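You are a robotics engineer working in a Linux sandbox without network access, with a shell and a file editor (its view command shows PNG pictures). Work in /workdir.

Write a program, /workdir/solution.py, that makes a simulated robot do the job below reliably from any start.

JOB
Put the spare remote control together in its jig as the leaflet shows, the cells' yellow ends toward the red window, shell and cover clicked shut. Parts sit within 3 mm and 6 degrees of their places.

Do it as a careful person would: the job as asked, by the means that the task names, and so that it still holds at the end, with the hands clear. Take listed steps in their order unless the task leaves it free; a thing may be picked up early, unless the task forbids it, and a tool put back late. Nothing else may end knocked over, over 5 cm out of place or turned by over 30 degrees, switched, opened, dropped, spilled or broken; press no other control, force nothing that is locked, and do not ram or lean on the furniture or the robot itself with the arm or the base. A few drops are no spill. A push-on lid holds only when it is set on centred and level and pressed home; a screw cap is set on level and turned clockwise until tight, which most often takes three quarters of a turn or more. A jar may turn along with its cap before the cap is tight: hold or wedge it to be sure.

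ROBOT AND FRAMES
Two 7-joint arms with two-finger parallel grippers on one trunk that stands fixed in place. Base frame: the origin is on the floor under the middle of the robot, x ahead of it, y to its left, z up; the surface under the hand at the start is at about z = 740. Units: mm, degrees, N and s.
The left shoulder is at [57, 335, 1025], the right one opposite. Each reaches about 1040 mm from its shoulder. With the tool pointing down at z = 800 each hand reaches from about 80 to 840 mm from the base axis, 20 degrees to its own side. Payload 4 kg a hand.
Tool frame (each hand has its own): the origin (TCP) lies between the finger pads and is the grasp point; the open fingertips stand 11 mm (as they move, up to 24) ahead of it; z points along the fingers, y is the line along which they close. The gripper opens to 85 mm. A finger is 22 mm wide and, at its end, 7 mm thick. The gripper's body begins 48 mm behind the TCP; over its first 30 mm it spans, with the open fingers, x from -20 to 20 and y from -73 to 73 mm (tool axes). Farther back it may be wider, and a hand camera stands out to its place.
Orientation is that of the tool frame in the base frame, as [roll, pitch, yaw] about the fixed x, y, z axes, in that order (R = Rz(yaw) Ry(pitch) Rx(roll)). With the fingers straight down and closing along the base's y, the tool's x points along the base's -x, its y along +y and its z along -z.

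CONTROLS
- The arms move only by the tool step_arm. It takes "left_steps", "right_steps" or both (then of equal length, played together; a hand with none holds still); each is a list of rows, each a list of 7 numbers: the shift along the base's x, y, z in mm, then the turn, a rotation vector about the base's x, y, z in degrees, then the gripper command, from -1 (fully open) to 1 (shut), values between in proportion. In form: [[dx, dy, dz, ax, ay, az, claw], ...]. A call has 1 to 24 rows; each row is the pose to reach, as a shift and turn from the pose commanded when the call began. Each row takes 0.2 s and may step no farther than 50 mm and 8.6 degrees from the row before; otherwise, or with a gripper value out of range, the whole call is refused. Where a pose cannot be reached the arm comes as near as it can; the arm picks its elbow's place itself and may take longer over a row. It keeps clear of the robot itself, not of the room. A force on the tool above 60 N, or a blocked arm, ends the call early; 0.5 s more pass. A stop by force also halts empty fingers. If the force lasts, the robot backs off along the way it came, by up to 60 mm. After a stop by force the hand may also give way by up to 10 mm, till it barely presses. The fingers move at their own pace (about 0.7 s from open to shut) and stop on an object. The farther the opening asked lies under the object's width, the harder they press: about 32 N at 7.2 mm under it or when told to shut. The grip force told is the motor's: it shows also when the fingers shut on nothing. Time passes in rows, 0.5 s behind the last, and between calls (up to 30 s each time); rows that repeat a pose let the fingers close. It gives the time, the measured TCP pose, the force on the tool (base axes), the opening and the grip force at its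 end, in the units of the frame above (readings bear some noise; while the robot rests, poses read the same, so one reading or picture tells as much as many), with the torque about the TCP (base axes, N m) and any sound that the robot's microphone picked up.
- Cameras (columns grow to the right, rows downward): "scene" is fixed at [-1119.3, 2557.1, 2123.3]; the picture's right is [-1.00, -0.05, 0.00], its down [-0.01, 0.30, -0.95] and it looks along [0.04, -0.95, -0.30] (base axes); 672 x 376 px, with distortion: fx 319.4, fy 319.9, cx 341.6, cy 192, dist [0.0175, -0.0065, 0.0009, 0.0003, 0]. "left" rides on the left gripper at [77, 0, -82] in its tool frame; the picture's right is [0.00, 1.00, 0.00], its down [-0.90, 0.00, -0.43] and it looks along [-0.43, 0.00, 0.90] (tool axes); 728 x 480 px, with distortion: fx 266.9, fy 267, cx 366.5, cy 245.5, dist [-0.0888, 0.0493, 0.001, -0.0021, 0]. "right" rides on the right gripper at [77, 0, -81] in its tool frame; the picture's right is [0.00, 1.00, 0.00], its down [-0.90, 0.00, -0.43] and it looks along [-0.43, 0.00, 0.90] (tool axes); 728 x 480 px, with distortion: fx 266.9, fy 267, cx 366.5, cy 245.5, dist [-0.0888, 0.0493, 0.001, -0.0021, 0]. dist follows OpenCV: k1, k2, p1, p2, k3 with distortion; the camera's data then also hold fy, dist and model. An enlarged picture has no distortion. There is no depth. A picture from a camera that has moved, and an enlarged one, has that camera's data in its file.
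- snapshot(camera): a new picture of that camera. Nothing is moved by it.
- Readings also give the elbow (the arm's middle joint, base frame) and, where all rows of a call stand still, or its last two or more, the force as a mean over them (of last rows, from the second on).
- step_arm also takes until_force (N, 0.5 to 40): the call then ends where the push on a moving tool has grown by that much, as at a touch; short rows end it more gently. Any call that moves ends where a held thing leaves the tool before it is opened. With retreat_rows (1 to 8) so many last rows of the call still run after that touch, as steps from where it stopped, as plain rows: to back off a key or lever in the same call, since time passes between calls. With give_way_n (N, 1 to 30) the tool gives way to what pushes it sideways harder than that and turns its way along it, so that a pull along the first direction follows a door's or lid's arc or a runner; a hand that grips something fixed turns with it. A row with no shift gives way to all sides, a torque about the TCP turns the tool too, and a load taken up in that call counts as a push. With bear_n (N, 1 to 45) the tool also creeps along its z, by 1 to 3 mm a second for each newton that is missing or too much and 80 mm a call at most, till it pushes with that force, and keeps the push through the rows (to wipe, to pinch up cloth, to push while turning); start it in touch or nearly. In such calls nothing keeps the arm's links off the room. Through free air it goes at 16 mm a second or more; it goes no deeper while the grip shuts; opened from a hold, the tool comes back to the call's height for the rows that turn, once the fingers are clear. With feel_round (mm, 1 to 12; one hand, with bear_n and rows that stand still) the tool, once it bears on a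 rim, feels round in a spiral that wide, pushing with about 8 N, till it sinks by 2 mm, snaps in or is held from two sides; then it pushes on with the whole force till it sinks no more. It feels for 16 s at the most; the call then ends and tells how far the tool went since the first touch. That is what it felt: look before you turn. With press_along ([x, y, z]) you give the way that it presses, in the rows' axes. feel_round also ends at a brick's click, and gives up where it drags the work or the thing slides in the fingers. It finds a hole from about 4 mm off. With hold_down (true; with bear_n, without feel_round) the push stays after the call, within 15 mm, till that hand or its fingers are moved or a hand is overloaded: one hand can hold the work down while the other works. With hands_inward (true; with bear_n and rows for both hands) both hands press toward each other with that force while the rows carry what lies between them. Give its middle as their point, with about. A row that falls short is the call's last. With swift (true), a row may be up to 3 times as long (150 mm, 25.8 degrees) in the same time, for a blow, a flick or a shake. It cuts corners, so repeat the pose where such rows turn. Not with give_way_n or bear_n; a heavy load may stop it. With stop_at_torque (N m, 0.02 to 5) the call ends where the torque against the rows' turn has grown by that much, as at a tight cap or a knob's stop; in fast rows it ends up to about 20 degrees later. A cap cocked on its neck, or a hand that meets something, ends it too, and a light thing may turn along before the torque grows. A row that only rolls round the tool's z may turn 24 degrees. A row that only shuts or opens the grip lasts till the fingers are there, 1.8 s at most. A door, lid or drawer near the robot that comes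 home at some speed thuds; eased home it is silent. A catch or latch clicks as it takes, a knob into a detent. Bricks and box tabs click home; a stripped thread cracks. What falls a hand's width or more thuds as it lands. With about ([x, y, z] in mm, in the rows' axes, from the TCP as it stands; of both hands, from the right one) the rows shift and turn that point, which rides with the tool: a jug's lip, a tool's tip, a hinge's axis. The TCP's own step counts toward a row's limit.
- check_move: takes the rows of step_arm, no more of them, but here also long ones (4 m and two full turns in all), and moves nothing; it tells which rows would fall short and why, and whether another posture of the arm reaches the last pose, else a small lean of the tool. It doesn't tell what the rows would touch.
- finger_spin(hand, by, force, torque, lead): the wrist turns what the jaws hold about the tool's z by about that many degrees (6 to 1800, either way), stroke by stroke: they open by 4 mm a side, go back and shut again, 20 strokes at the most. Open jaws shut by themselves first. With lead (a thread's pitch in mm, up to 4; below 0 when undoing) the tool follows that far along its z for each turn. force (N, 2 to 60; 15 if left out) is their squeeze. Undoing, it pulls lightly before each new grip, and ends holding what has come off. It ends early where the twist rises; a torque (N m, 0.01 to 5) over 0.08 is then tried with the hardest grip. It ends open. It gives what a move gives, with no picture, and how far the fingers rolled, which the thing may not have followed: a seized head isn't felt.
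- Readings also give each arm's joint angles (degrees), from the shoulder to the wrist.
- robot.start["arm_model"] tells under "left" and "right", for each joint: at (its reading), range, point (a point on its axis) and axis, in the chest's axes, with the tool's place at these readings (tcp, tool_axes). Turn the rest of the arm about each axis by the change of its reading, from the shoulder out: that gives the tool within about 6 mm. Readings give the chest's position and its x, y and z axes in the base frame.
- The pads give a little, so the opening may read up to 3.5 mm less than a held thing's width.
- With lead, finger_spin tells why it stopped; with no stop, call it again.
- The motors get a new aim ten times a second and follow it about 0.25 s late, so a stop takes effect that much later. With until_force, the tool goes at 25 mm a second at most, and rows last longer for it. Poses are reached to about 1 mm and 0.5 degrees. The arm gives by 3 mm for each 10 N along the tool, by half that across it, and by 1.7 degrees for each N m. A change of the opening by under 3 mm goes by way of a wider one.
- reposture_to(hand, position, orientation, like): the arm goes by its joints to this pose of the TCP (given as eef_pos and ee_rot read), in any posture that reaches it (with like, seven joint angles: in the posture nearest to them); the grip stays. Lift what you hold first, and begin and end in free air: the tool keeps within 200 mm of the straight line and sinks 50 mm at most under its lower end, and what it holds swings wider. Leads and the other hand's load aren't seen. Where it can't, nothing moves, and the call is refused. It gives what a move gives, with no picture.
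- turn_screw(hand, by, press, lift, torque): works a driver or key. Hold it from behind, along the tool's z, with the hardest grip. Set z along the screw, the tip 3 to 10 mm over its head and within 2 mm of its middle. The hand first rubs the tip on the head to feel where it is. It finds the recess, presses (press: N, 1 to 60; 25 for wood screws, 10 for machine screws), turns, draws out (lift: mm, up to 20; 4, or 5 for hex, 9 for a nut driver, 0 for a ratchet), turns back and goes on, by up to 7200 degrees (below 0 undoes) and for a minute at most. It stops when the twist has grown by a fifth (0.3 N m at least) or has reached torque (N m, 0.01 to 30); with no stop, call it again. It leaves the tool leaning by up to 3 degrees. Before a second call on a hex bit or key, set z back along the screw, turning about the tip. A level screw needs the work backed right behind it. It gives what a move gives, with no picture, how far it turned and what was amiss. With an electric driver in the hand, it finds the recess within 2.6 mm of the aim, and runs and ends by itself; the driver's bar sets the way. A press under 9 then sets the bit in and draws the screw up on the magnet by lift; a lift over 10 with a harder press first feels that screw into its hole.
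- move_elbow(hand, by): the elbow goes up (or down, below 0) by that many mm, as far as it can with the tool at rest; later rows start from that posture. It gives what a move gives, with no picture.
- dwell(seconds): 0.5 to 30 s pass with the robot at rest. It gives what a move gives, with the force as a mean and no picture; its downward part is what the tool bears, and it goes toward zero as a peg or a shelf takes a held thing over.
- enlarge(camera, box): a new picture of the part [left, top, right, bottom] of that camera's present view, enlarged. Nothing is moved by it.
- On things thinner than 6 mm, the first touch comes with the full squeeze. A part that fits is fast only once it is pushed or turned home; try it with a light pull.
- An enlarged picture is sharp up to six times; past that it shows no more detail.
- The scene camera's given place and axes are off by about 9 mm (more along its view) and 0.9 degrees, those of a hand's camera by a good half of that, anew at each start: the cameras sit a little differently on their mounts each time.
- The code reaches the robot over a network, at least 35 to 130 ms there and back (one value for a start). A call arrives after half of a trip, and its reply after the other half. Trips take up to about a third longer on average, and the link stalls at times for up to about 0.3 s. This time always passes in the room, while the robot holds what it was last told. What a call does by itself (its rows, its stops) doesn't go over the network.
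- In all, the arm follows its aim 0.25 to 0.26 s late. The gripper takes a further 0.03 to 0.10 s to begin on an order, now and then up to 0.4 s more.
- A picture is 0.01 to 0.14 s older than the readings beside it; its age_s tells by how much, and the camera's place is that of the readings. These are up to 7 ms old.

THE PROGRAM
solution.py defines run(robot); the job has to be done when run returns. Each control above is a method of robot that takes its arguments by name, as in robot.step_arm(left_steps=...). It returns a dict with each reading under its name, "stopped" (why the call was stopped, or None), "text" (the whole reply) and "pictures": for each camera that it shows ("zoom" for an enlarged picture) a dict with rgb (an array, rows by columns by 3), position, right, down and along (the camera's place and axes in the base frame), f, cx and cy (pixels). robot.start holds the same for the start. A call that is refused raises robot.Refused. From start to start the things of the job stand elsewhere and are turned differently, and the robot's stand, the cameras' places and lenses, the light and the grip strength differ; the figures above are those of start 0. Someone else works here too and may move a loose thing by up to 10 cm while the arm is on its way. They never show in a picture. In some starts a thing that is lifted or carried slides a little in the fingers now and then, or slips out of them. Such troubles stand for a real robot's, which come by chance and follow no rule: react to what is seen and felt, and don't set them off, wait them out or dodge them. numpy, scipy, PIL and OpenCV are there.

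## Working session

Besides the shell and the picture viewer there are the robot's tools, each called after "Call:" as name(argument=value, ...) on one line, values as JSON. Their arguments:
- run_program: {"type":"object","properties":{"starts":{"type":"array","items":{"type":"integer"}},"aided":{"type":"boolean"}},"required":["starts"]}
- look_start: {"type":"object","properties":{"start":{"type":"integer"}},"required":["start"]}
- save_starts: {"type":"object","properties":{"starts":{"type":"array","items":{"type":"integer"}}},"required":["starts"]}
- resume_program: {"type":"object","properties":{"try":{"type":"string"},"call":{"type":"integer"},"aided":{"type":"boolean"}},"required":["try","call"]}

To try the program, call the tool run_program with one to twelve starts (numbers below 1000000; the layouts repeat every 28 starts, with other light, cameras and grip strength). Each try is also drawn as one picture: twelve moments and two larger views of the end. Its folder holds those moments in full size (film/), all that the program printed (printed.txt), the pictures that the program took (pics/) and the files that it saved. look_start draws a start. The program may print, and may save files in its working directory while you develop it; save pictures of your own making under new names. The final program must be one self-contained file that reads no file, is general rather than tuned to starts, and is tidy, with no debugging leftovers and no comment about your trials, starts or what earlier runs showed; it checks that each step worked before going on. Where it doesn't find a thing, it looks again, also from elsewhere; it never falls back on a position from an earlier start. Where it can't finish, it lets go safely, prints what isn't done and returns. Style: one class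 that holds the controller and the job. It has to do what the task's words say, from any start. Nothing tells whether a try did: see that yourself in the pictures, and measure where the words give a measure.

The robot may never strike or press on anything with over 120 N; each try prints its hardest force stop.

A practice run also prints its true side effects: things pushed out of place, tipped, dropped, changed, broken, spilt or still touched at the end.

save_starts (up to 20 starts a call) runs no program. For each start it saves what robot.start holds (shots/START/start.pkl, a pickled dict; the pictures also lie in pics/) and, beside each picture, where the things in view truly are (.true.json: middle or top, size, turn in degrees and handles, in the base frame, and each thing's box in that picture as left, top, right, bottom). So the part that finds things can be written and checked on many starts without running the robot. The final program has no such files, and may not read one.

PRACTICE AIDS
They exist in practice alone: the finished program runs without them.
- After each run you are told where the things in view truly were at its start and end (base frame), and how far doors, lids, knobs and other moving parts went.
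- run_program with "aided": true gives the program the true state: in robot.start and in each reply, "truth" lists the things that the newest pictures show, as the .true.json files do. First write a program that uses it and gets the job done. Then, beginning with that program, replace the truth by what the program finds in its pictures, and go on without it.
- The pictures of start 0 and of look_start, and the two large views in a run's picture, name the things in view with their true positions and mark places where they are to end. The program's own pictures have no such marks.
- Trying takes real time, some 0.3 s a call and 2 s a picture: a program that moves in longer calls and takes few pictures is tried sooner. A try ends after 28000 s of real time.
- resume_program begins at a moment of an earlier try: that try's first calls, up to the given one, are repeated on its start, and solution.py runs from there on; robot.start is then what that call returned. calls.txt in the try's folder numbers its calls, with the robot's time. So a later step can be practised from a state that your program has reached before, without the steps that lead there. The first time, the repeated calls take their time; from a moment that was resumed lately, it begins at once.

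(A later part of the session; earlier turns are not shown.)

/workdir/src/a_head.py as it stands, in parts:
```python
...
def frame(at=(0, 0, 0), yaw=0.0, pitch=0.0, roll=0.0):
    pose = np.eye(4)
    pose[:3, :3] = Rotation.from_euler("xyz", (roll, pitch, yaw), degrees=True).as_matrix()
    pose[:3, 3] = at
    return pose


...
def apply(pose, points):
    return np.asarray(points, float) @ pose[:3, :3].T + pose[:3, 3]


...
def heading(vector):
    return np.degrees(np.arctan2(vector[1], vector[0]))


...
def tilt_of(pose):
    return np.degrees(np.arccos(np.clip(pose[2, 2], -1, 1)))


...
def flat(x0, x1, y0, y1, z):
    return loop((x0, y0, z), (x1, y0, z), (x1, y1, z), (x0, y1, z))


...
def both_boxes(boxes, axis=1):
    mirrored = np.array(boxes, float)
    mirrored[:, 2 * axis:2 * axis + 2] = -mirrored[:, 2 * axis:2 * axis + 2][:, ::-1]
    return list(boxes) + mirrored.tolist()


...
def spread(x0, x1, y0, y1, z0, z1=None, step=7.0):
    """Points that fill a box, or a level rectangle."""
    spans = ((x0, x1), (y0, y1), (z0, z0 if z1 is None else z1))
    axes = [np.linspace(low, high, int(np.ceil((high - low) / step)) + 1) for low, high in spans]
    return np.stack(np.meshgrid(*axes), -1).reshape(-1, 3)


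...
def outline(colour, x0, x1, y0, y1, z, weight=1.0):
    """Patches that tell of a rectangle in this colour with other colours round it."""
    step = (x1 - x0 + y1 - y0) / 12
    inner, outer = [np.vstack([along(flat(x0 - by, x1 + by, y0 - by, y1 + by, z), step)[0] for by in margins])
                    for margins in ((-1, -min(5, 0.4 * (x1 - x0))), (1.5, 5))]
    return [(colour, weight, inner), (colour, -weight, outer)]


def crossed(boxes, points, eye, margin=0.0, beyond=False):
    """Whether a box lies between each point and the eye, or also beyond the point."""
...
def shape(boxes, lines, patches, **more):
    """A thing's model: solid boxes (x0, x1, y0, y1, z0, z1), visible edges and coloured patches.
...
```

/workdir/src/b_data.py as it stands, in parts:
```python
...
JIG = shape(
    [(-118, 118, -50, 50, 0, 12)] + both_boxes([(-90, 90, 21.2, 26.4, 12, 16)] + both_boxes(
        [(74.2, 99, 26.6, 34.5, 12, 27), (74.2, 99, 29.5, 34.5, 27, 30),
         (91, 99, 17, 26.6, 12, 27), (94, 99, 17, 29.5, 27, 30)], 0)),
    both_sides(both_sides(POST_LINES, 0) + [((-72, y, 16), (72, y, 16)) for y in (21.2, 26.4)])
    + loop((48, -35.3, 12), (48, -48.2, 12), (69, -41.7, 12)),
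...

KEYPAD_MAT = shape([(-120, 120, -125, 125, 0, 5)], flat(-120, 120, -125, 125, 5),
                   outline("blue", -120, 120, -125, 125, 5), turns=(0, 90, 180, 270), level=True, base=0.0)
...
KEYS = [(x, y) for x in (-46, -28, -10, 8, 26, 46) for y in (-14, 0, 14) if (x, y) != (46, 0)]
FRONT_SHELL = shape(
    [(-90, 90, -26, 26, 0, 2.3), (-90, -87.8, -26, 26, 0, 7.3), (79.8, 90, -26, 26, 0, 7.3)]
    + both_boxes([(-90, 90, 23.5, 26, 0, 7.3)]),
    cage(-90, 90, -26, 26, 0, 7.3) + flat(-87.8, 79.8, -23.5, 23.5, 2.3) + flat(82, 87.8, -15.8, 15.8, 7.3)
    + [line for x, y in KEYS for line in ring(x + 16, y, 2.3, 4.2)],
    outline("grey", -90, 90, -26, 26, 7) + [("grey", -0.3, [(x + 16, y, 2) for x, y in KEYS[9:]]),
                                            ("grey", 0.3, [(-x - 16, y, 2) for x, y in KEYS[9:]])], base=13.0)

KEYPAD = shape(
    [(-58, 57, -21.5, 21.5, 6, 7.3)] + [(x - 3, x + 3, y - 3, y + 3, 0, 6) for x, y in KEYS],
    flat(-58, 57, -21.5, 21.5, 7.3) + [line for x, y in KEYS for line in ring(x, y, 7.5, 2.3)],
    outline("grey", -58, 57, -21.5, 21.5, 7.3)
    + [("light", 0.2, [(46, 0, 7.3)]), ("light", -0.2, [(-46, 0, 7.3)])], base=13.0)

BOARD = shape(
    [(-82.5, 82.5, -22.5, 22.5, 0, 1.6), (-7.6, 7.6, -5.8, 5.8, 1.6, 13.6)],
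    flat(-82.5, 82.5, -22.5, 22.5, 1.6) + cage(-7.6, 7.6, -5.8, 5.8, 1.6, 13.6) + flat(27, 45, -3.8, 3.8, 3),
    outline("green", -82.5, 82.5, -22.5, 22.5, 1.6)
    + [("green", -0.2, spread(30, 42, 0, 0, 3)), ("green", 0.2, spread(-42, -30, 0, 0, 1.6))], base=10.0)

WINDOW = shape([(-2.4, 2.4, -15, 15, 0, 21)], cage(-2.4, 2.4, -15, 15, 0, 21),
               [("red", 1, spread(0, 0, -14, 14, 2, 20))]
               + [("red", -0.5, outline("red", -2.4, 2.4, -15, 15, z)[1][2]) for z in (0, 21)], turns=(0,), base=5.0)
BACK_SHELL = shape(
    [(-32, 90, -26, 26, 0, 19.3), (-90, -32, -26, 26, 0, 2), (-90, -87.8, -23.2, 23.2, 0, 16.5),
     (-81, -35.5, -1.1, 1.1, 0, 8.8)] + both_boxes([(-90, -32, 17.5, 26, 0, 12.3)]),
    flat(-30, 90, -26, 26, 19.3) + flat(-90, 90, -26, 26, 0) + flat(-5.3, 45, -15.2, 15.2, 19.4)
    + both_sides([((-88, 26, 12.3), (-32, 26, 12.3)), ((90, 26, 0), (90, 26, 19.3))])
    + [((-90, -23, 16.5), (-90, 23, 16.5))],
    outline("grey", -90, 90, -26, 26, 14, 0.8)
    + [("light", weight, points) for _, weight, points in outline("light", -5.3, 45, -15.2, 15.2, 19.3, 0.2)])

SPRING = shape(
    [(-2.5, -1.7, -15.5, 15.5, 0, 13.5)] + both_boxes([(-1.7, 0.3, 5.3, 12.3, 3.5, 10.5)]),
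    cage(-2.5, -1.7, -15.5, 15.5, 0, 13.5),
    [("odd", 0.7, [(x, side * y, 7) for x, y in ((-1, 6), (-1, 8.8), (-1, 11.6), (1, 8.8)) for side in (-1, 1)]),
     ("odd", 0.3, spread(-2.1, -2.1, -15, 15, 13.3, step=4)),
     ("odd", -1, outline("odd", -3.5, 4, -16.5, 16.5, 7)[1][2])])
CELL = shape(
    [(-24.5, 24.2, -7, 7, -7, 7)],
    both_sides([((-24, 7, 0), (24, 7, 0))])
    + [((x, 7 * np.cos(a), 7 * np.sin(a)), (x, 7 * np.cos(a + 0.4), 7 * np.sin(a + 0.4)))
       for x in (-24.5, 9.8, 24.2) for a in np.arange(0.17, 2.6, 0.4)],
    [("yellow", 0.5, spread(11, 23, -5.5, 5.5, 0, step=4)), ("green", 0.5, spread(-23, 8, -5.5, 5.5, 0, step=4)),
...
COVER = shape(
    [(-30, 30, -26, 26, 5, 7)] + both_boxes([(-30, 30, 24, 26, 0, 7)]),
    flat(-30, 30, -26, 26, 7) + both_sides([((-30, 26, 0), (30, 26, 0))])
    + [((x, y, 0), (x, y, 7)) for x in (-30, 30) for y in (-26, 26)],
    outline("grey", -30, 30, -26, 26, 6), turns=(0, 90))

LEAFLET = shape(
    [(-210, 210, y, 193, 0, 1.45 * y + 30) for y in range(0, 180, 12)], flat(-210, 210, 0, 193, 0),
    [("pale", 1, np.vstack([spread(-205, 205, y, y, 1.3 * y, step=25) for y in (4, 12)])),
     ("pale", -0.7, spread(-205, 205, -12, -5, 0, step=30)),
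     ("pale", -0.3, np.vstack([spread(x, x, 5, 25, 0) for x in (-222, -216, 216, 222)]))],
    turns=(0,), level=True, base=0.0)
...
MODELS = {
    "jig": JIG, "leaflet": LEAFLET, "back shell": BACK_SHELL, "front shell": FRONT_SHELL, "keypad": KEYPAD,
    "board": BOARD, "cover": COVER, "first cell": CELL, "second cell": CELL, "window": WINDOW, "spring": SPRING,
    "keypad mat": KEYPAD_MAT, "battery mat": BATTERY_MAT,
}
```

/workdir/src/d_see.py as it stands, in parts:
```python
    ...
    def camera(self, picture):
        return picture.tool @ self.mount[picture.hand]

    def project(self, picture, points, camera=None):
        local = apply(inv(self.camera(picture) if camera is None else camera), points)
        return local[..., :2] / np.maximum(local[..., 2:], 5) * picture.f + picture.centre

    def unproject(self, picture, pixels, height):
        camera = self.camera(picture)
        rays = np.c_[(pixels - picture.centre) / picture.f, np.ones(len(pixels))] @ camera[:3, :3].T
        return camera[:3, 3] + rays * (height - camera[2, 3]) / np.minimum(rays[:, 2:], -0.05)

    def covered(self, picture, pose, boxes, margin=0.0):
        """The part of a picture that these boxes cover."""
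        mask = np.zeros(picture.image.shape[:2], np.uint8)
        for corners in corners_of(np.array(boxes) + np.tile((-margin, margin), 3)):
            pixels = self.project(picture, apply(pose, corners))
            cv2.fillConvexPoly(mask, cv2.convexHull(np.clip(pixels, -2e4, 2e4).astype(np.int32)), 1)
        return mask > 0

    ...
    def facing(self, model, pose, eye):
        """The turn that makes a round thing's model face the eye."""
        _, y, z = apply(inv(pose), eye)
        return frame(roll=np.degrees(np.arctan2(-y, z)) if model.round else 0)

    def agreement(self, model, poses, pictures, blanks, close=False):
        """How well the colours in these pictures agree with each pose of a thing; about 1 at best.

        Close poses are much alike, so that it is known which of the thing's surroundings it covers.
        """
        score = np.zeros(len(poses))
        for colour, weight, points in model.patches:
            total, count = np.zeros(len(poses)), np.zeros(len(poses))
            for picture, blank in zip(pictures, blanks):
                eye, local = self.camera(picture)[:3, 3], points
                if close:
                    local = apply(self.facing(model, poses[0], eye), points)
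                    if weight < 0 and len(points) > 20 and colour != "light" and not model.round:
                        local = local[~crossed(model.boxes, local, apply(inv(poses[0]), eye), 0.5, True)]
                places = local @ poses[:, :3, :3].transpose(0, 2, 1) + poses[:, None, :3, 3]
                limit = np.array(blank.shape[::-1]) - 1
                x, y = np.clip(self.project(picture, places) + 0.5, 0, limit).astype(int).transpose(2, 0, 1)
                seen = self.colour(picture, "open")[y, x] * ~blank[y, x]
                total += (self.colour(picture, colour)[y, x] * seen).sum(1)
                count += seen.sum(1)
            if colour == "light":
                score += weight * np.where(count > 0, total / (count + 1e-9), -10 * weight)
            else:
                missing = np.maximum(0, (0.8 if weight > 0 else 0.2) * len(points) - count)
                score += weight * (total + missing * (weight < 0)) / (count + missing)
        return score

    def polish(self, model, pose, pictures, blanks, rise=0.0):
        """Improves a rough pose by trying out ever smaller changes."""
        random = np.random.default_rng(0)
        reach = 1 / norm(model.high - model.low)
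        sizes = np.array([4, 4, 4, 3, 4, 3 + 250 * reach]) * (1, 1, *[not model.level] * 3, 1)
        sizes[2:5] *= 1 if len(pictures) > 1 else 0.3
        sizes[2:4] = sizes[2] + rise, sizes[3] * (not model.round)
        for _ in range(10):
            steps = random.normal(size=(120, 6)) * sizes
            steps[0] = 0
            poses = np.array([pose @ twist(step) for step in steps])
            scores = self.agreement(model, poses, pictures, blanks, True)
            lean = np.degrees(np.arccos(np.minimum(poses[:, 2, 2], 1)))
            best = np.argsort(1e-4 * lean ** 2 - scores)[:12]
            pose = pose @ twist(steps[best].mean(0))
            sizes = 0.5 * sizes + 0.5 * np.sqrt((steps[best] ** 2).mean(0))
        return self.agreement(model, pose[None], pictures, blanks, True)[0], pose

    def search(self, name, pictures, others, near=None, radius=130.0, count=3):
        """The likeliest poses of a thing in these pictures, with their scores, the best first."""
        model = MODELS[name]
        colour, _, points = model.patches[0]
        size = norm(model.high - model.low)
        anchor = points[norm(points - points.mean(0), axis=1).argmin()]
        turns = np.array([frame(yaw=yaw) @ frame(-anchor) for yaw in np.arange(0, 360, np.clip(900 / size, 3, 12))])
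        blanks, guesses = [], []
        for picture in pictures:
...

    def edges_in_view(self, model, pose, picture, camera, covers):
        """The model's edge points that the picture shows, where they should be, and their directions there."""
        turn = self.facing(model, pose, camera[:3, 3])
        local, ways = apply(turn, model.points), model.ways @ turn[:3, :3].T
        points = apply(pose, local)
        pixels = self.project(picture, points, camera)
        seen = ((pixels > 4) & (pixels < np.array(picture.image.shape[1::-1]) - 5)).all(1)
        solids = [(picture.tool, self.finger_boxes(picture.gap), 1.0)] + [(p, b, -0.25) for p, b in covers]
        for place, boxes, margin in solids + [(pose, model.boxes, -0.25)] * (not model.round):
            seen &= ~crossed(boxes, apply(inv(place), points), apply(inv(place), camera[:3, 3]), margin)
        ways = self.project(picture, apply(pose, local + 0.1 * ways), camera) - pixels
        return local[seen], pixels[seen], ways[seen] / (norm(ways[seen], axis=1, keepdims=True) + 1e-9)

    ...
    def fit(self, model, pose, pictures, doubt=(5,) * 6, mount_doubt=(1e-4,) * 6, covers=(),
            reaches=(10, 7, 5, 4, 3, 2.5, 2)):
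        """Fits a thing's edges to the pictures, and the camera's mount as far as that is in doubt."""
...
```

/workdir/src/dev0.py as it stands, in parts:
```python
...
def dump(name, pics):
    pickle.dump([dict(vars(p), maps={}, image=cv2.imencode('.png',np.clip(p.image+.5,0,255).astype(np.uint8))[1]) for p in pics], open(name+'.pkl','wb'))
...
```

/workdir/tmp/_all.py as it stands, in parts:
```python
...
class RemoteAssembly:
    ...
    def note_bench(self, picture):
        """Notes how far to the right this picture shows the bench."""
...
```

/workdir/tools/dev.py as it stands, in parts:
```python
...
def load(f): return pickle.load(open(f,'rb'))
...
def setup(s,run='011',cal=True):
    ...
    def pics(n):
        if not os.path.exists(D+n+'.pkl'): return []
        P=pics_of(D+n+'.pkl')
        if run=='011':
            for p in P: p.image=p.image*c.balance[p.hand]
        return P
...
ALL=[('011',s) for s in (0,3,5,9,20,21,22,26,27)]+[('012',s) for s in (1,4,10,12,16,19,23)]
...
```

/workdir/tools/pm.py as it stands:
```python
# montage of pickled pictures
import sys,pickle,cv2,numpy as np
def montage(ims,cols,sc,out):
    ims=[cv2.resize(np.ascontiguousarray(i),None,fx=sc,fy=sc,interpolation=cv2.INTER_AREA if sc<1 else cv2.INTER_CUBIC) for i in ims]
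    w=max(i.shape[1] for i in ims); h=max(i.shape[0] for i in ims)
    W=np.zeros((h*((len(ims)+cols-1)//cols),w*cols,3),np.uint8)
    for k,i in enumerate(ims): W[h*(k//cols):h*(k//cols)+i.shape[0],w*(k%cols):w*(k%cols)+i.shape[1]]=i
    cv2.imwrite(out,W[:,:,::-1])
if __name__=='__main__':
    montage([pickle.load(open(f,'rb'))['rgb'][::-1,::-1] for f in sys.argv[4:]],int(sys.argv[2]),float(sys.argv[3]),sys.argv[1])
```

```bash
cd /workdir; python3 - <<'EOF'
s=open('src/b_data.py').read()
i=s.index('KEYPAD_MAT = '); j=s.index('KEYS = ')
s=s[:i]+'''KEYPAD_MAT = mat(both_boxes([(45, 55, 65, 95, 5, 13)], 0), [(-40, 70, -17, 17, 5, 13), (-85, 85, -100, -60, 5, 13)])
BATTERY_MAT = mat([(43, 67, 65, 95, 5, 26), (45, 85, -18, 18, 5, 12.5), (-90, -40, 65, 95, 5, 9.5)]
                  + [(-81, -49, y - 1.2, y + 1.2, 5, 7.5) for y in (-7.5, -22.5, -67.5, -82.5)])

'''+s[j:]
s=s.replace('''    + [("light", weight, points) for _, weight, points in outline("light", -5.3, 45, -15.2, 15.2, 19.3, 0.2)])''','''    + [("light", 0.2, spread(-2, 42, -13, 13, 19.3)), ("light", -0.2, spread(52, 85, -20, 20, 19.3))])''')
s=s.replace('''    "jig": JIG, "leaflet": LEAFLET, "back shell": BACK_SHELL, "front shell": FRONT_SHELL, "keypad": KEYPAD,
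    "board": BOARD, "cover": COVER, "first cell": CELL, "second cell": CELL, "window": WINDOW, "spring": SPRING,
    "keypad mat": KEYPAD_MAT, "battery mat": BATTERY_MAT,
''','''    "jig": JIG, "leaflet": LEAFLET, "battery mat": BATTERY_MAT, "keypad mat": KEYPAD_MAT,
    "back shell": BACK_SHELL, "front shell": FRONT_SHELL, "keypad": KEYPAD, "board": BOARD, "cover": COVER,
    "first cell": CELL, "second cell": CELL, "window": WINDOW, "spring": SPRING,
''')
open('src/b_data.py','w').write(s)
s=open('src/a_head.py').read()
s+='''def mat(rests, covered_rests=()):
    lines = flat(-120, 120, -125, 125, 5) + [line for rest in rests for line in flat(*rest[:4], rest[5])]
    return shape([(-120, 120, -125, 125, 0, 5), *rests, *covered_rests], lines,
                 outline("blue", -120, 120, -125, 125, 5), turns=(0, 90, 180, 270), level=True, base=0.0)


'''
open('src/a_head.py','w').write(s)
s=open('src/d_see.py').read()
i=s.index('    def search('); j=s.index('    def edges_in_view')
s=s[:i]+'''    def guesses(self, model, picture, blank, near, radius):
        """Level poses of a thing that agree with the colours in one picture, with their scores."""
        colour, _, points = model.patches[0]
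        size = norm(model.high - model.low)
        anchor = points[norm(points - points.mean(0), axis=1).argmin()]
        rows, columns = np.nonzero(self.colour(picture, colour) * self.colour(picture, "open") * ~blank > 0.5)
        seeds = self.unproject(picture, np.c_[columns, rows], self.table + model.base + anchor[2])
        seeds = seeds[(norm(seeds - self.camera(picture)[:3, 3], axis=1) < 520) & (seeds[:, 1] > self.bench_end)
                      & (norm(seeds[:, :2] - near[:2], axis=1) < radius + norm(anchor))]
        seeds = seeds[np.unique(np.round(seeds[:, :2] / min(2 + size / 35, 7)) @ (1, 1e4), return_index=True)[1]]
        if not len(seeds):
            return []
        turns = np.array([frame(yaw=yaw) @ frame(-anchor) for yaw in np.arange(0, 360, np.clip(900 / size, 3, 12))])
        poses = np.tile(turns, (len(seeds), 1, 1))
        poses[:, :3, 3] += np.repeat(seeds, len(turns), axis=0)
        sparse = SimpleNamespace(patches=[(c, w, p[::7] if len(p) > 20 else p) for c, w, p in model.patches])
        poses = poses[np.argsort(-self.agreement(sparse, poses, [picture], [blank]))[:600]]
        return list(zip(self.agreement(model, poses, [picture], [blank]), poses))

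    def search(self, name, pictures, others, near=np.zeros(3), radius=np.inf, count=3):
        """The likeliest places of a thing in these pictures, the best first. Other things are blanked out."""
        model, blanks, guesses = MODELS[name], [], []
        others = {other: pose for other, pose in others.items() if "mat" in name or "mat" not in other}
        for picture in pictures:
            blanks.append(np.zeros(picture.image.shape[:2], bool))
            for other, pose in others.items():
                blanks[-1] |= self.covered(picture, pose, MODELS[other].boxes, 1.5)
            guesses += self.guesses(model, picture, blanks[-1], near, radius)
        chosen, finds = [], []
        apart = max(15, norm(model.high - model.low) / 3)
        for score, pose in sorted(guesses, key=lambda guess: -guess[0]):
            if len(chosen) < count and score > 0.25 and all(norm((pose - other)[:2, 3]) > apart for other in chosen):
                chosen.append(pose)
        covers = [(pose, MODELS[other].boxes) for other, pose in others.items()]
        for pose in chosen:
            pose = self.polish(model, pose, pictures, blanks)[1]
            fits = [self.measure(model, pose @ frame(yaw=turn), pictures, blanks, covers) for turn in model.turns]
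            finds.append(max(fits, key=lambda find: find.score))
        return sorted(finds, key=lambda find: -find.score)

    def measure(self, model, pose, pictures, blanks, covers):
        """Brings a rough pose to fit the colours and then the edges, and scores it by both."""
        score, pose = self.polish(model, pose, pictures, blanks)
        doubt = np.array([3, 3, 3, 3, 3, 3]) * (1, 1, *[0.01 if model.level else 1] * 3, 1)
        doubt[3] *= 0.01 if model.round else 1
        find = self.fit(model, pose, pictures, doubt, covers=covers)
        find.colours = self.agreement(model, find.pose[None], pictures, blanks, True)[0]
        find.score = (find.colours + find.quality) / 2
        return find

'''+s[j:]
s=s.replace("        score, pose = self.polish(model, pose, pictures, blanks)\n        doubt","        pose = self.polish(model, pose, pictures, blanks)[1]\n        doubt")
open('src/d_see.py','w').write(s)
EOF
cat > tmp/sv.py <<'EOF'
exec(open('tools/dev.py').read())
import time
from multiprocessing import Pool
cv2.setNumThreads(1)
def err(n,pose,T):
    best=None
    for k in ([n] if 'cell' not in n else ['first cell','second cell']):
        if k not in T: return None
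        t=T[k]; m=MODELS[n]
        d=apply(pose,m.middle)-t['centre']; dy=(heading(pose[:3,0])-t['yaw']+180)%360-180
        if n in('window','cover'): dy=(dy+90)%180-90
        if n=='leaflet': d=d*[1,1,0]
        e=np.r_[d,dy,tilt_of(pose)-t['tilt']]
        if best is None or norm(e[:3])<norm(best[:3]): best=e
    return best
def one(a):
    run,s=a; t0=time.time()
    c=setup(s,run); P=c.pics('survey'); T=load(c.D+'truth.pkl')
    for p in P: c.note_bench(p)
    found={'jig':c.jig['left']}; o=f'{s:2d}'; bad=''
    for n in list(MODELS)[1:]:
        r=c.search(n,P,found,*( (found['jig'][:3,3],300) if n=='leaflet' else ()))
        if not r: bad+=f'\n    {n} none'; continue
        found[n]=r[0].pose; e=err(n,r[0].pose,T)
        o+=f' {n[0]+n[-1]} {r[0].colours:.1f}/{r[0].quality:.1f}'
        if e is not None and (norm(e[:3])>(5 if n!='leaflet' else 12) or abs(e[3])>5): bad+=f'\n    {n} {e} '+' '.join(f'{x.colours:.2f}/{x.quality:.2f}:{norm(err(n,x.pose,T)[:2]):.0f}' for x in r)
    pickle.dump(found,open(c.D+'found.pkl','wb'))
    return o+' %.0fs'%(time.time()-t0)+bad
if __name__=='__main__':
    with Pool(2) as p:
        for o in p.imap(one,ALL): print(o,flush=True)
EOF
OMP_NUM_THREADS=1 python3 tmp/sv.py
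```

```text
 0 lt 0.9/1.0 bt 0.8/0.8 kt 0.8/0.8 bl 0.9/0.9 fl 1.2/0.9 kd 0.8/0.6 bd 1.1/0.9 cr 1.0/1.0 fl 1.0/0.0 sl 0.9/0.0 ww 0.6/0.9 sg 1.0/0.8 24s
    keypad [-0.06 27.14 10.25  0.96  6.83] 0.81/0.56:27 1.11/0.23:51 0.44/0.19:480
    board [-1.89  3.54  3.38  0.89 -0.34] 1.15/0.94:4 0.80/0.59:33 0.80/0.50:53
 3 lt 1.0/0.8 bt 0.8/0.6 kt 0.7/0.6 bl 0.9/0.8 fl 1.3/0.9 kd 1.2/1.0 bd 1.2/0.9 cr 0.9/0.9 fl 0.9/0.0 sl 0.9/0.0 ww 0.8/0.8 sg 0.8/0.7 23s
    battery mat [ -37.12  570.99   -0.   -161.59    0.01] 0.78/0.59:572 0.69/0.64:1
    keypad mat [  37.3  -568.34    0.49  -18.84    0.01] 0.70/0.63:570
 5 lt 0.9/0.9 bt 0.7/0.6 kt 0.6/0.6 bl 1.0/0.8 fl 1.1/0.8 kd 0.9/0.7 bd 1.1/0.9 cr 0.9/0.7 fl 0.9/0.0 sl 0.9/0.0 ww 0.6/0.7 sg 0.8/0.6 26s
    battery mat [-32.55 563.66  -0.01 169.     0.01] 0.72/0.55:565 0.63/0.57:0 0.35/0.16:114
    keypad mat [  31.82 -561.64    0.49   11.07    0.01] 0.61/0.59:563 0.29/0.22:682
    keypad [ 3.   19.57  1.96  0.04  1.76] 0.87/0.70:20 1.08/0.22:53 0.77/0.18:62
 9 lt 0.9/0.7 bt 0.7/0.8 kt 0.8/0.6 bl 0.9/0.8 fl 1.2/0.6 kd 0.6/0.6 bd 1.0/0.6 cr 0.9/1.0 fl 1.0/0.0 sl 0.9/0.0 ww 0.7/0.7 sg 0.8/0.7 24s
    keypad [  -1.94    1.12    2.12 -179.05    1.15] 0.63/0.56:2 0.88/0.17:85 0.44/0.24:621
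    spring [  2.14  -2.04 -14.12   2.     3.51] 0.78/0.72:3 0.53/0.49:320 0.39/0.41:257
20 lt 1.0/0.9 bt 0.6/0.7 kt 0.8/0.8 bl 0.6/0.5 fl 0.9/0.4 kd 1.1/0.9 bd 1.1/0.9 cr 0.9/0.9 fl 1.0/0.0 sl 0.9/0.0 ww 0.7/0.9 sg 0.8/0.7 24s
    back shell [-177.7   223.57    4.16    4.7     2.82] 0.59/0.55:286 0.54/0.57:339 0.49/0.30:236
    front shell [ 178.95 -254.98   -2.45   -3.58    2.44] 0.90/0.36:312 0.85/0.40:312 0.72/0.23:370
    spring [ 421.25  881.8     7.57 -134.53    4.89] 0.84/0.70:977 0.93/0.53:882 0.93/0.43:885
21 lt 0.9/1.0 bt 0.7/0.7 kt 0.8/0.8 bl 0.8/0.8 fl 0.9/0.5 kd 1.1/1.0 bd 1.1/0.9 cr 0.8/0.8 fl 1.0/0.0 sl 0.9/0.0 ww 0.9/0.8 sg 0.7/0.9 27s
    back shell [-116.01  552.81    3.04  -97.91   -0.21] 0.81/0.80:565 0.52/0.27:550 0.44/0.27:518
    front shell [ 115.33 -550.69    3.07  -81.63    4.98] 0.87/0.47:563 0.67/0.23:559 0.61/0.23:576
    spring [  -2.33   -0.86   -0.43 -179.92    5.88] 0.66/0.87:2 0.32/0.52:778 0.27/0.49:531
22 lt 0.9/1.0 bt 0.7/0.7 kt 0.8/0.8 bl 0.7/0.6 fl 0.7/0.5 kd 0.9/1.0 bd 1.2/0.9 cr 0.8/1.0 fl 0.9/0.0 sl 0.9/0.0 ww 0.6/0.7 sg 0.8/0.8 28s
    back shell [-152.84  518.93   -3.51 -173.73   -1.47] 0.72/0.65:541 0.51/0.56:570 0.45/0.34:494
    front shell [ 150.92 -518.12   10.35   -7.2     7.92] 0.73/0.52:540 0.72/0.49:542 0.54/0.38:563
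26 lt 0.9/0.8 bt 0.7/0.6 kt 0.7/0.8 bl 0.9/0.9 fl 1.3/0.9 kd 1.2/1.0 bd 1.2/0.9 cr 0.9/1.0 fl 0.9/0.0 sl 0.9/0.0 ww 0.5/0.7 sg 0.8/0.7 23s
    board [ 1.43  3.4   5.04 -0.64  3.04] 1.18/0.90:4 0.93/0.62:41 0.87/0.63:21
    spring [  -0.34   -2.4    -4.67 -179.31    1.28] 0.82/0.72:2 0.11/0.57:216 0.62/0.00:207
27 lt 1.0/0.9 bt 0.7/0.7 kt 0.7/0.9 bl 0.6/0.5 fl 0.9/0.4 kd 0.8/0.9 bd 1.2/1.0 cr 1.0/0.9 fl 0.9/0.0 sl 0.9/0.0 ww 0.9/0.8 sg 0.9/0.8 24s
    back shell [ -55.58  800.2    -5.39 -123.41    6.7 ] 0.60/0.52:802 0.52/0.50:705 0.54/0.39:761
    front shell [  54.18 -766.26   -1.89  -55.68    3.8 ] 0.89/0.44:768 0.87/0.43:768 0.69/0.25:100
    keypad [   0.19    1.27    1.22 -179.75    0.71] 0.78/0.88:1 0.58/0.55:35 0.29/0.19:118
 1 lt 0.9/0.8 bt 0.6/0.6 kt 0.7/0.7 bl 0.8/0.8 fl 1.3/0.9 kd 1.1/1.0 bd 1.2/0.9 cr 0.9/0.8 fl 0.9/0.0 sl 0.9/0.0 ww 0.8/0.7 sg 0.9/0.9 24s
 4 lt 0.8/0.7 bt 0.7/0.6 kt 0.7/0.8 bl 0.8/0.8 fl 1.3/0.9 kd 1.2/0.3 bd 1.1/0.9 cr 0.8/0.9 fl 0.9/0.0 sl 0.9/0.0 ww 0.8/0.9 sg 0.9/0.9 24s
    leaflet [  5.51 -27.44   0.     0.26   0.  ] 0.79/0.73:28 0.67/0.03:503 -0.30/0.08:308
    keypad [-36.41 -36.16   1.7   93.19   4.34] 1.19/0.29:51 0.95/0.20:235 0.60/0.19:44
10 lt 0.9/0.8 bt 0.7/0.7 kt 0.7/0.8 bl 0.9/0.9 fl 1.3/0.9 kd 1.3/1.0 bd 1.1/0.9 cr 0.7/0.9 fl 0.9/0.0 sl 0.9/0.0 ww 0.8/0.7 sg 0.9/0.7 25s
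    first cell [0.11 1.58 5.21 0.93 0.96] 0.93/0.00:2 0.87/0.00:1 0.46/0.00:33
    spring [-0.42  0.44 -3.41  5.76  3.78] 0.90/0.71:1 0.01/0.52:223 -0.12/0.50:220
12 lt 0.9/1.0 bt 0.8/0.8 kt 0.7/0.9 bl 0.6/0.5 fl 0.8/0.4 kd 1.2/1.0 bd 1.0/0.9 cr 1.0/0.9 fl 0.9/0.0 sl 0.9/0.0 ww 0.7/1.0 sg 0.9/0.6 33s
    back shell [-266.19  653.3    14.29  155.74    0.66] 0.60/0.52:705 0.75/0.23:546 0.47/0.32:619
    front shell [ 263.95 -613.43    0.7  -155.23    3.43] 0.83/0.39:668 0.84/0.32:671 0.85/0.22:744
16 lt 0.7/0.6 bt 0.8/0.7 kt 0.4/0.4 bl 1.0/0.3 fl 1.2/0.7 kd 0.6/0.6 bd 1.1/0.9 cr 0.8/0.9 fl 0.9/0.0 sl 0.9/0.0 ww 0.8/0.8 sg 0.9/0.9 34s
    leaflet [ 2.46 50.31  0.    0.19  0.  ] 0.74/0.60:50 0.60/0.42:545 0.49/0.00:314
    keypad mat [ 66.35  -8.08   0.5  179.51   0.01] 0.39/0.40:67 0.26/0.21:41 0.20/0.20:101
    back shell [278.09  46.93  11.6   72.62  17.79] 1.01/0.27:282 0.70/0.49:672 0.55/0.35:572
    keypad [ -6.51 -32.75  -0.08  -1.12   5.33] 0.59/0.55:33 0.62/0.47:559 0.40/0.18:544
    cover [-72.24 -29.74  24.23 -89.03   0.13] 0.82/0.91:78 0.84/0.86:1 0.68/0.89:114
    second cell [ 0.78  1.1   4.85 -1.04  4.27] 0.94/0.00:1 0.45/0.00:34 0.40/0.00:25
    spring [  3.71  -2.29  -4.63 177.37   5.12] 0.89/0.87:4 0.49/0.91:82 0.45/0.70:220
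19 lt 0.9/0.9 bt 0.8/0.7 kt 0.8/0.7 bl 0.9/0.9 fl 1.2/0.8 kd 1.1/0.9 bd 0.7/0.8 cr 0.9/1.0 fl 1.0/0.0 sl 1.0/0.0 ww 0.8/0.8 sg 0.9/0.7 24s
    spring [-1.99 -2.54 -4.11  1.78  3.07] 0.86/0.68:3 0.52/0.73:60 0.35/0.50:860
23 lt 0.9/0.9 bt 0.7/0.7 kt 0.6/0.7 bl 1.0/0.9 fl 1.2/0.8 kd 1.1/1.0 bd 1.0/0.9 cr 0.9/0.9 fl 1.0/0.0 sl 1.0/0.0 ww 0.5/0.8 sg 0.9/0.8 22s
    window [-0.94  3.28  5.54 -0.19  3.99] 0.55/0.78:3 0.21/0.29:14 -0.13/0.20:16/workdir/tmp/_all.py:654: RuntimeWarning: divide by zero encountered in divide
  change, stiffness = np.zeros(12), 1 / np.r_[doubt, mount_doubt] ** 2
/workdir/tmp/_all.py:674: RuntimeWarning: invalid value encountered in multiply
  step = -np.linalg.solve(weighted @ slopes + np.diag(stiffness), weighted @ miss + stiffness * change)
/workdir/tmp/_all.py:654: RuntimeWarning: divide by zero encountered in divide
  change, stiffness = np.zeros(12), 1 / np.r_[doubt, mount_doubt] ** 2
/workdir/tmp/_all.py:674: RuntimeWarning: invalid value encountered in multiply
  step = -np.linalg.solve(weighted @ slopes + np.diag(stiffness), weighted @ miss + stiffness * change)
```

```bash
cd /workdir; python3 - <<'EOF'
s=open('src/d_see.py').read()
i=s.index('    def agreement('); j=s.index('    def polish')
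s=s[:i]+'''    def agreement(self, model, poses, pictures, blanks, close=False):
        """How well the colours in these pictures agree with each pose of a thing; about 1 at best.

        Close poses are much alike, so that it is known which of the thing's surroundings it covers.
        """
        score, contrast = np.zeros(len(poses)), np.zeros(len(poses))
        for colour, weight, points in model.patches:
            total, count = np.zeros(len(poses)), np.zeros(len(poses))
            for picture, blank in zip(pictures, blanks):
                eye, local = self.camera(picture)[:3, 3], points
                if close:
                    local = apply(self.facing(model, poses[0], eye), points)
                    if weight < 0 and len(points) > 40 and not model.round:
                        local = local[~crossed(model.boxes, local, apply(inv(poses[0]), eye), 0.5, True)]
                places = local @ poses[:, :3, :3].transpose(0, 2, 1) + poses[:, None, :3, 3]
                limit = np.array(blank.shape[::-1]) - 1
                x, y = np.clip(self.project(picture, places) + 0.5, 0, limit).astype(int).transpose(2, 0, 1)
                seen = self.colour(picture, "open")[y, x]
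                total += (self.colour(picture, colour)[y, x] * seen * (~blank[y, x] | (colour == "light"))).sum(1)
                count += seen.sum(1)
            if colour == "light":
                contrast += weight * total / np.where(count > 0, count, np.nan)
            else:
                missing = np.maximum(0, (0.8 if weight > 0 else 0.2) * len(points) - count)
                score += weight * (total + missing * (weight < 0)) / (count + missing)
        return score + 0.3 * np.tanh(np.nan_to_num(contrast))

'''+s[j:]
s=s.replace("doubt = np.array([3, 3, 3, 3, 3, 3]) * (1, 1, *[0.01 if model.level else 1] * 3, 1)","doubt = np.array([3.0, 3, *[0.03 if model.level else 3] * 3, 3])")
s=s.replace('''        poses = poses[np.argsort(-self.agreement(sparse, poses, [picture], [blank]))[:600]]
''','''        poses = poses[np.argsort(-self.agreement(sparse, poses, [picture], [blank]))[:1500]]
''')
open('src/d_see.py','w').write(s)
s=open('src/b_data.py').read()
s=s.replace('''    outline("grey", -90, 90, -26, 26, 7) + [("grey", -0.3, [(x + 16, y, 2) for x, y in KEYS[9:]]),
                                            ("grey", 0.3, [(-x - 16, y, 2) for x, y in KEYS[9:]])], base=13.0)''','''    outline("grey", -90, 90, -26, 26, 7) + outline("light", -90, 90, -26, 26, 7, 2), base=13.0)''')
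s=s.replace('''    outline("grey", -58, 57, -21.5, 21.5, 7.3)
    + [("light", 0.2, [(46, 0, 7.3)]), ("light", -0.2, [(-46, 0, 7.3)])], base=13.0)''','''    outline("grey", -58, 57, -21.5, 21.5, 7.3) + outline("light", -58, 57, -21.5, 21.5, 7.3, 2), base=13.0)''')
s=s.replace('''    outline("green", -82.5, 82.5, -22.5, 22.5, 1.6)
    + [("green", -0.2, spread(30, 42, 0, 0, 3)), ("green", 0.2, spread(-42, -30, 0, 0, 1.6))], base=10.0)''','''    outline("green", -82.5, 82.5, -22.5, 22.5, 1.6), base=10.0)''')
s=s.replace('''outline("grey", -90, 90, -26, 26, 14, 0.8)''','''outline("grey", -90, 90, -26, 26, 14)''').replace('("light", 0.2, spread(-2, 42, -13, 13, 19.3)), ("light", -0.2,','("light", 1.5, spread(-2, 42, -13, 13, 19.3)), ("light", -1.5,')
s=s.replace('''    "back shell": BACK_SHELL, "front shell": FRONT_SHELL,''','''    "front shell": FRONT_SHELL, "back shell": BACK_SHELL,''')
s=s.replace('''    outline("grey", -30, 30, -26, 26, 6), turns=(0, 90))''','''    outline("grey", -30, 30, -26, 26, 6) + outline("light", -30, 30, -26, 26, 6, -0.5), turns=(0, 90))''')
open('src/b_data.py','w').write(s)
s=open('src/a_head.py').read()
s=s.replace("turns=(0, 90, 180, 270), level=True, base=0.0)","turns=(0, 90, 180, 270), level=True, base=0.0)").replace('''    lines = flat(-120, 120, -125, 125, 5) + [line for rest in rests for line in flat(*rest[:4], rest[5])]''','''    lines = flat(-120, 120, -125, 125, 5) + [line for rest in rests for line in flat(*rest[:4], rest[5])]''')
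open('src/a_head.py','w').write(s)
EOF
OMP_NUM_THREADS=1 python3 tmp/sv.py
```

```text
 0 lt 0.9/1.0 bt 0.8/0.8 kt 0.8/0.8 fl 1.1/0.9 bl 0.9/0.9 kd 1.2/0.9 bd 1.0/0.9 cr 1.0/1.0 fl 0.9/0.8 sl 0.9/0.7 ww 0.6/0.9 sg 1.0/0.8 27s
    board [-1.89  3.54  3.39  0.89 -0.32] 0.99/0.94:4 0.99/0.93:4 0.99/0.91:4
 3 lt 1.0/0.8 bt 0.8/0.6 kt 0.7/0.6 fl 1.2/0.9 bl 0.9/0.8 kd 1.3/1.0 bd 1.0/0.9 cr 0.9/0.9 fl 0.9/0.8 sl 0.8/0.8 ww 0.8/0.8 sg 0.8/0.7 28s
    battery mat [ -37.12  570.99   -0.   -161.59    0.01] 0.78/0.59:572 0.69/0.64:1 0.14/0.12:536
    keypad mat [  37.3  -568.34    0.49  -18.84    0.01] 0.70/0.63:570
 5 lt 0.9/0.9 bt 0.7/0.6 kt 0.6/0.6 fl 1.1/0.8 bl 1.0/0.8 kd 1.1/0.9 bd 0.9/0.9 cr 0.9/0.7 fl 0.8/0.7 sl 0.7/0.8 ww 0.6/0.7 sg 0.8/0.6 30s
    battery mat [-32.55 563.66  -0.01 169.     0.01] 0.72/0.55:565 0.63/0.57:0 0.35/0.16:114
    keypad mat [  31.82 -561.64    0.49   11.07    0.01] 0.61/0.59:563 0.29/0.22:682
 9 lt 0.9/0.7 bt 0.7/0.8 kt 0.8/0.6 fl 1.1/0.6 bl 0.9/0.8 kd 1.0/0.6 bd 0.8/0.7 cr 0.9/1.0 fl 0.9/0.9 sl 0.9/0.8 ww 0.7/0.7 sg 0.8/0.7 33s
    board [   0.96    1.69    0.49 -179.5     0.72] 0.78/0.66:2 0.78/0.65:2 0.77/0.66:2
    spring [  2.14  -2.04 -14.12   2.     3.51] 0.78/0.72:3 0.53/0.49:320 0.39/0.41:257
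20 lt 1.0/0.9 bt 0.6/0.7 kt 0.8/0.8 fl 1.1/0.8 bl 0.9/0.9 kd 1.2/0.9 bd 1.0/0.9 cr 1.0/0.9 fl 0.9/0.9 sl 0.8/0.8 ww 0.7/0.9 sg 0.8/0.7 30s
    spring [ 421.25  881.8     7.57 -134.53    4.89] 0.84/0.70:977 0.93/0.53:882 0.93/0.43:885
21 lt 0.9/1.0 bt 0.7/0.7 kt 0.8/0.8 fl 1.2/0.9 bl 1.0/0.9 kd 1.2/1.0 bd 0.9/0.9 cr 0.8/0.8 fl 0.9/0.9 sl 0.9/0.8 ww 0.9/0.8 sg 0.7/0.9 31s
    spring [  -2.33   -0.86   -0.43 -179.92    5.88] 0.66/0.87:2 0.17/0.50:775 0.03/0.44:532
22 lt 0.9/1.0 bt 0.7/0.7 kt 0.8/0.8 fl 1.2/0.9 bl 1.0/0.8 kd 1.2/1.0 bd 1.0/0.9 cr 0.9/1.0 fl 0.8/0.9 sl 0.8/0.8 ww 0.6/0.7 sg 0.8/0.8 35s
26 lt 0.9/0.8 bt 0.7/0.6 kt 0.7/0.8 fl 1.2/0.9 bl 0.9/0.9 kd 1.2/1.0 bd 1.0/0.9 cr 0.9/1.0 fl 0.9/0.7 sl 0.8/0.7 ww 0.5/0.7 sg 0.8/0.7 34s
    board [ 1.74  3.51  5.81 -0.43  2.95] 0.98/0.88:4 0.74/0.63:41 0.68/0.56:33
    spring [  -0.34   -2.4    -4.67 -179.31    1.28] 0.82/0.72:2 0.36/0.00:219 0.36/0.00:208
27 lt 1.0/0.9 bt 0.7/0.7 kt 0.7/0.9 fl 1.2/0.9 bl 0.9/1.0 kd 1.2/1.0 bd 1.0/1.0 cr 1.0/0.9 fl 0.8/0.8 sl 0.8/0.8 ww 0.9/0.8 sg 0.9/0.8 31s
 1 lt 0.9/0.8 bt 0.6/0.6 kt 0.7/0.7 fl 1.2/0.9 bl 0.8/0.8 kd 1.2/1.0 bd 1.0/0.9 cr 0.9/0.8 fl 0.9/0.8 sl 0.9/0.6 ww 0.8/0.7 sg 0.9/0.9 35s
 4 lt 0.8/0.7 bt 0.7/0.6 kt 0.7/0.8 fl 1.2/0.9 bl 0.8/0.8 kd 1.2/1.0 bd 1.0/0.9 cr 0.8/0.9 fl 0.9/0.8 sl 0.7/0.8 ww 0.8/0.9 sg 0.9/0.9 34s
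    leaflet [  5.51 -27.44   0.     0.26   0.  ] 0.79/0.73:28 0.50/0.04:505 0.26/0.08:309
    second cell [-1.98 -1.67 -5.58 -0.72  1.03] 0.67/0.83:3 0.47/0.39:33 0.32/0.36:23
10 lt 0.9/0.8 bt 0.7/0.7 kt 0.5/0.5 fl 1.2/0.9 bl 0.9/0.9 kd 1.2/1.0 bd 0.9/0.9 cr 0.8/0.9 fl 0.9/0.9 sl 0.8/0.8 ww 0.8/0.7 sg 0.9/0.7 28s
    keypad mat [   1.12   16.27    0.5  -179.59    0.01] 0.47/0.54:16 0.17/0.12:195
    spring [-0.42  0.44 -3.41  5.76  3.78] 0.90/0.71:1 0.80/0.49:769 -0.07/0.53:219
12 lt 0.9/1.0 bt 0.8/0.8 kt 0.7/0.9 fl 1.2/0.8 bl 0.9/0.9 kd 1.2/1.0 bd 0.9/0.9 cr 1.0/0.9 fl 0.9/0.9 sl 0.8/0.9 ww 0.7/1.0 sg 0.9/0.6 30s
16 lt 0.7/0.6 bt 0.8/0.7 kt 0.4/0.4 fl 1.2/0.7 bl 1.0/0.8 kd 1.2/0.9 bd 0.9/0.9 cr 0.9/0.9 fl 0.9/0.7 sl 0.8/0.6 ww 0.8/0.8 sg -0.1/0.9 30s
    leaflet [ 2.46 50.31  0.    0.19  0.  ] 0.74/0.60:50 0.60/0.42:545 0.45/0.50:307
    keypad mat [ 66.35  -8.08   0.5  179.51   0.01] 0.37/0.40:67 0.26/0.21:41 0.17/0.21:98
    spring [ 39.99 448.69  -3.49   3.05  13.9 ] -0.10/0.89:450 0.00/0.67:438 -0.10/0.65:453
19 lt 0.9/0.9 bt 0.8/0.7 kt 0.8/0.7 fl 1.1/0.8 bl 0.9/0.9 kd 1.1/0.9 bd 0.6/0.8 cr 0.9/1.0 fl 0.9/0.8 sl 0.9/0.8 ww 0.8/0.8 sg 0.9/0.7 28s
    spring [-1.99 -2.54 -4.11  1.78  3.07] 0.86/0.68:3 0.64/0.77:717 0.52/0.73:60
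23 lt 0.9/0.9 bt 0.7/0.7 kt 0.6/0.7 fl 1.1/0.8 bl 0.9/0.9 kd 1.2/1.0 bd 0.9/0.9 cr 0.9/0.9 fl 0.9/0.8 sl 0.9/0.7 ww 0.5/0.8 sg 0.9/0.8 26s
    window [-0.94  3.28  5.54 -0.19  3.99] 0.55/0.78:3 0.21/0.29:14 -0.13/0.20:16
```

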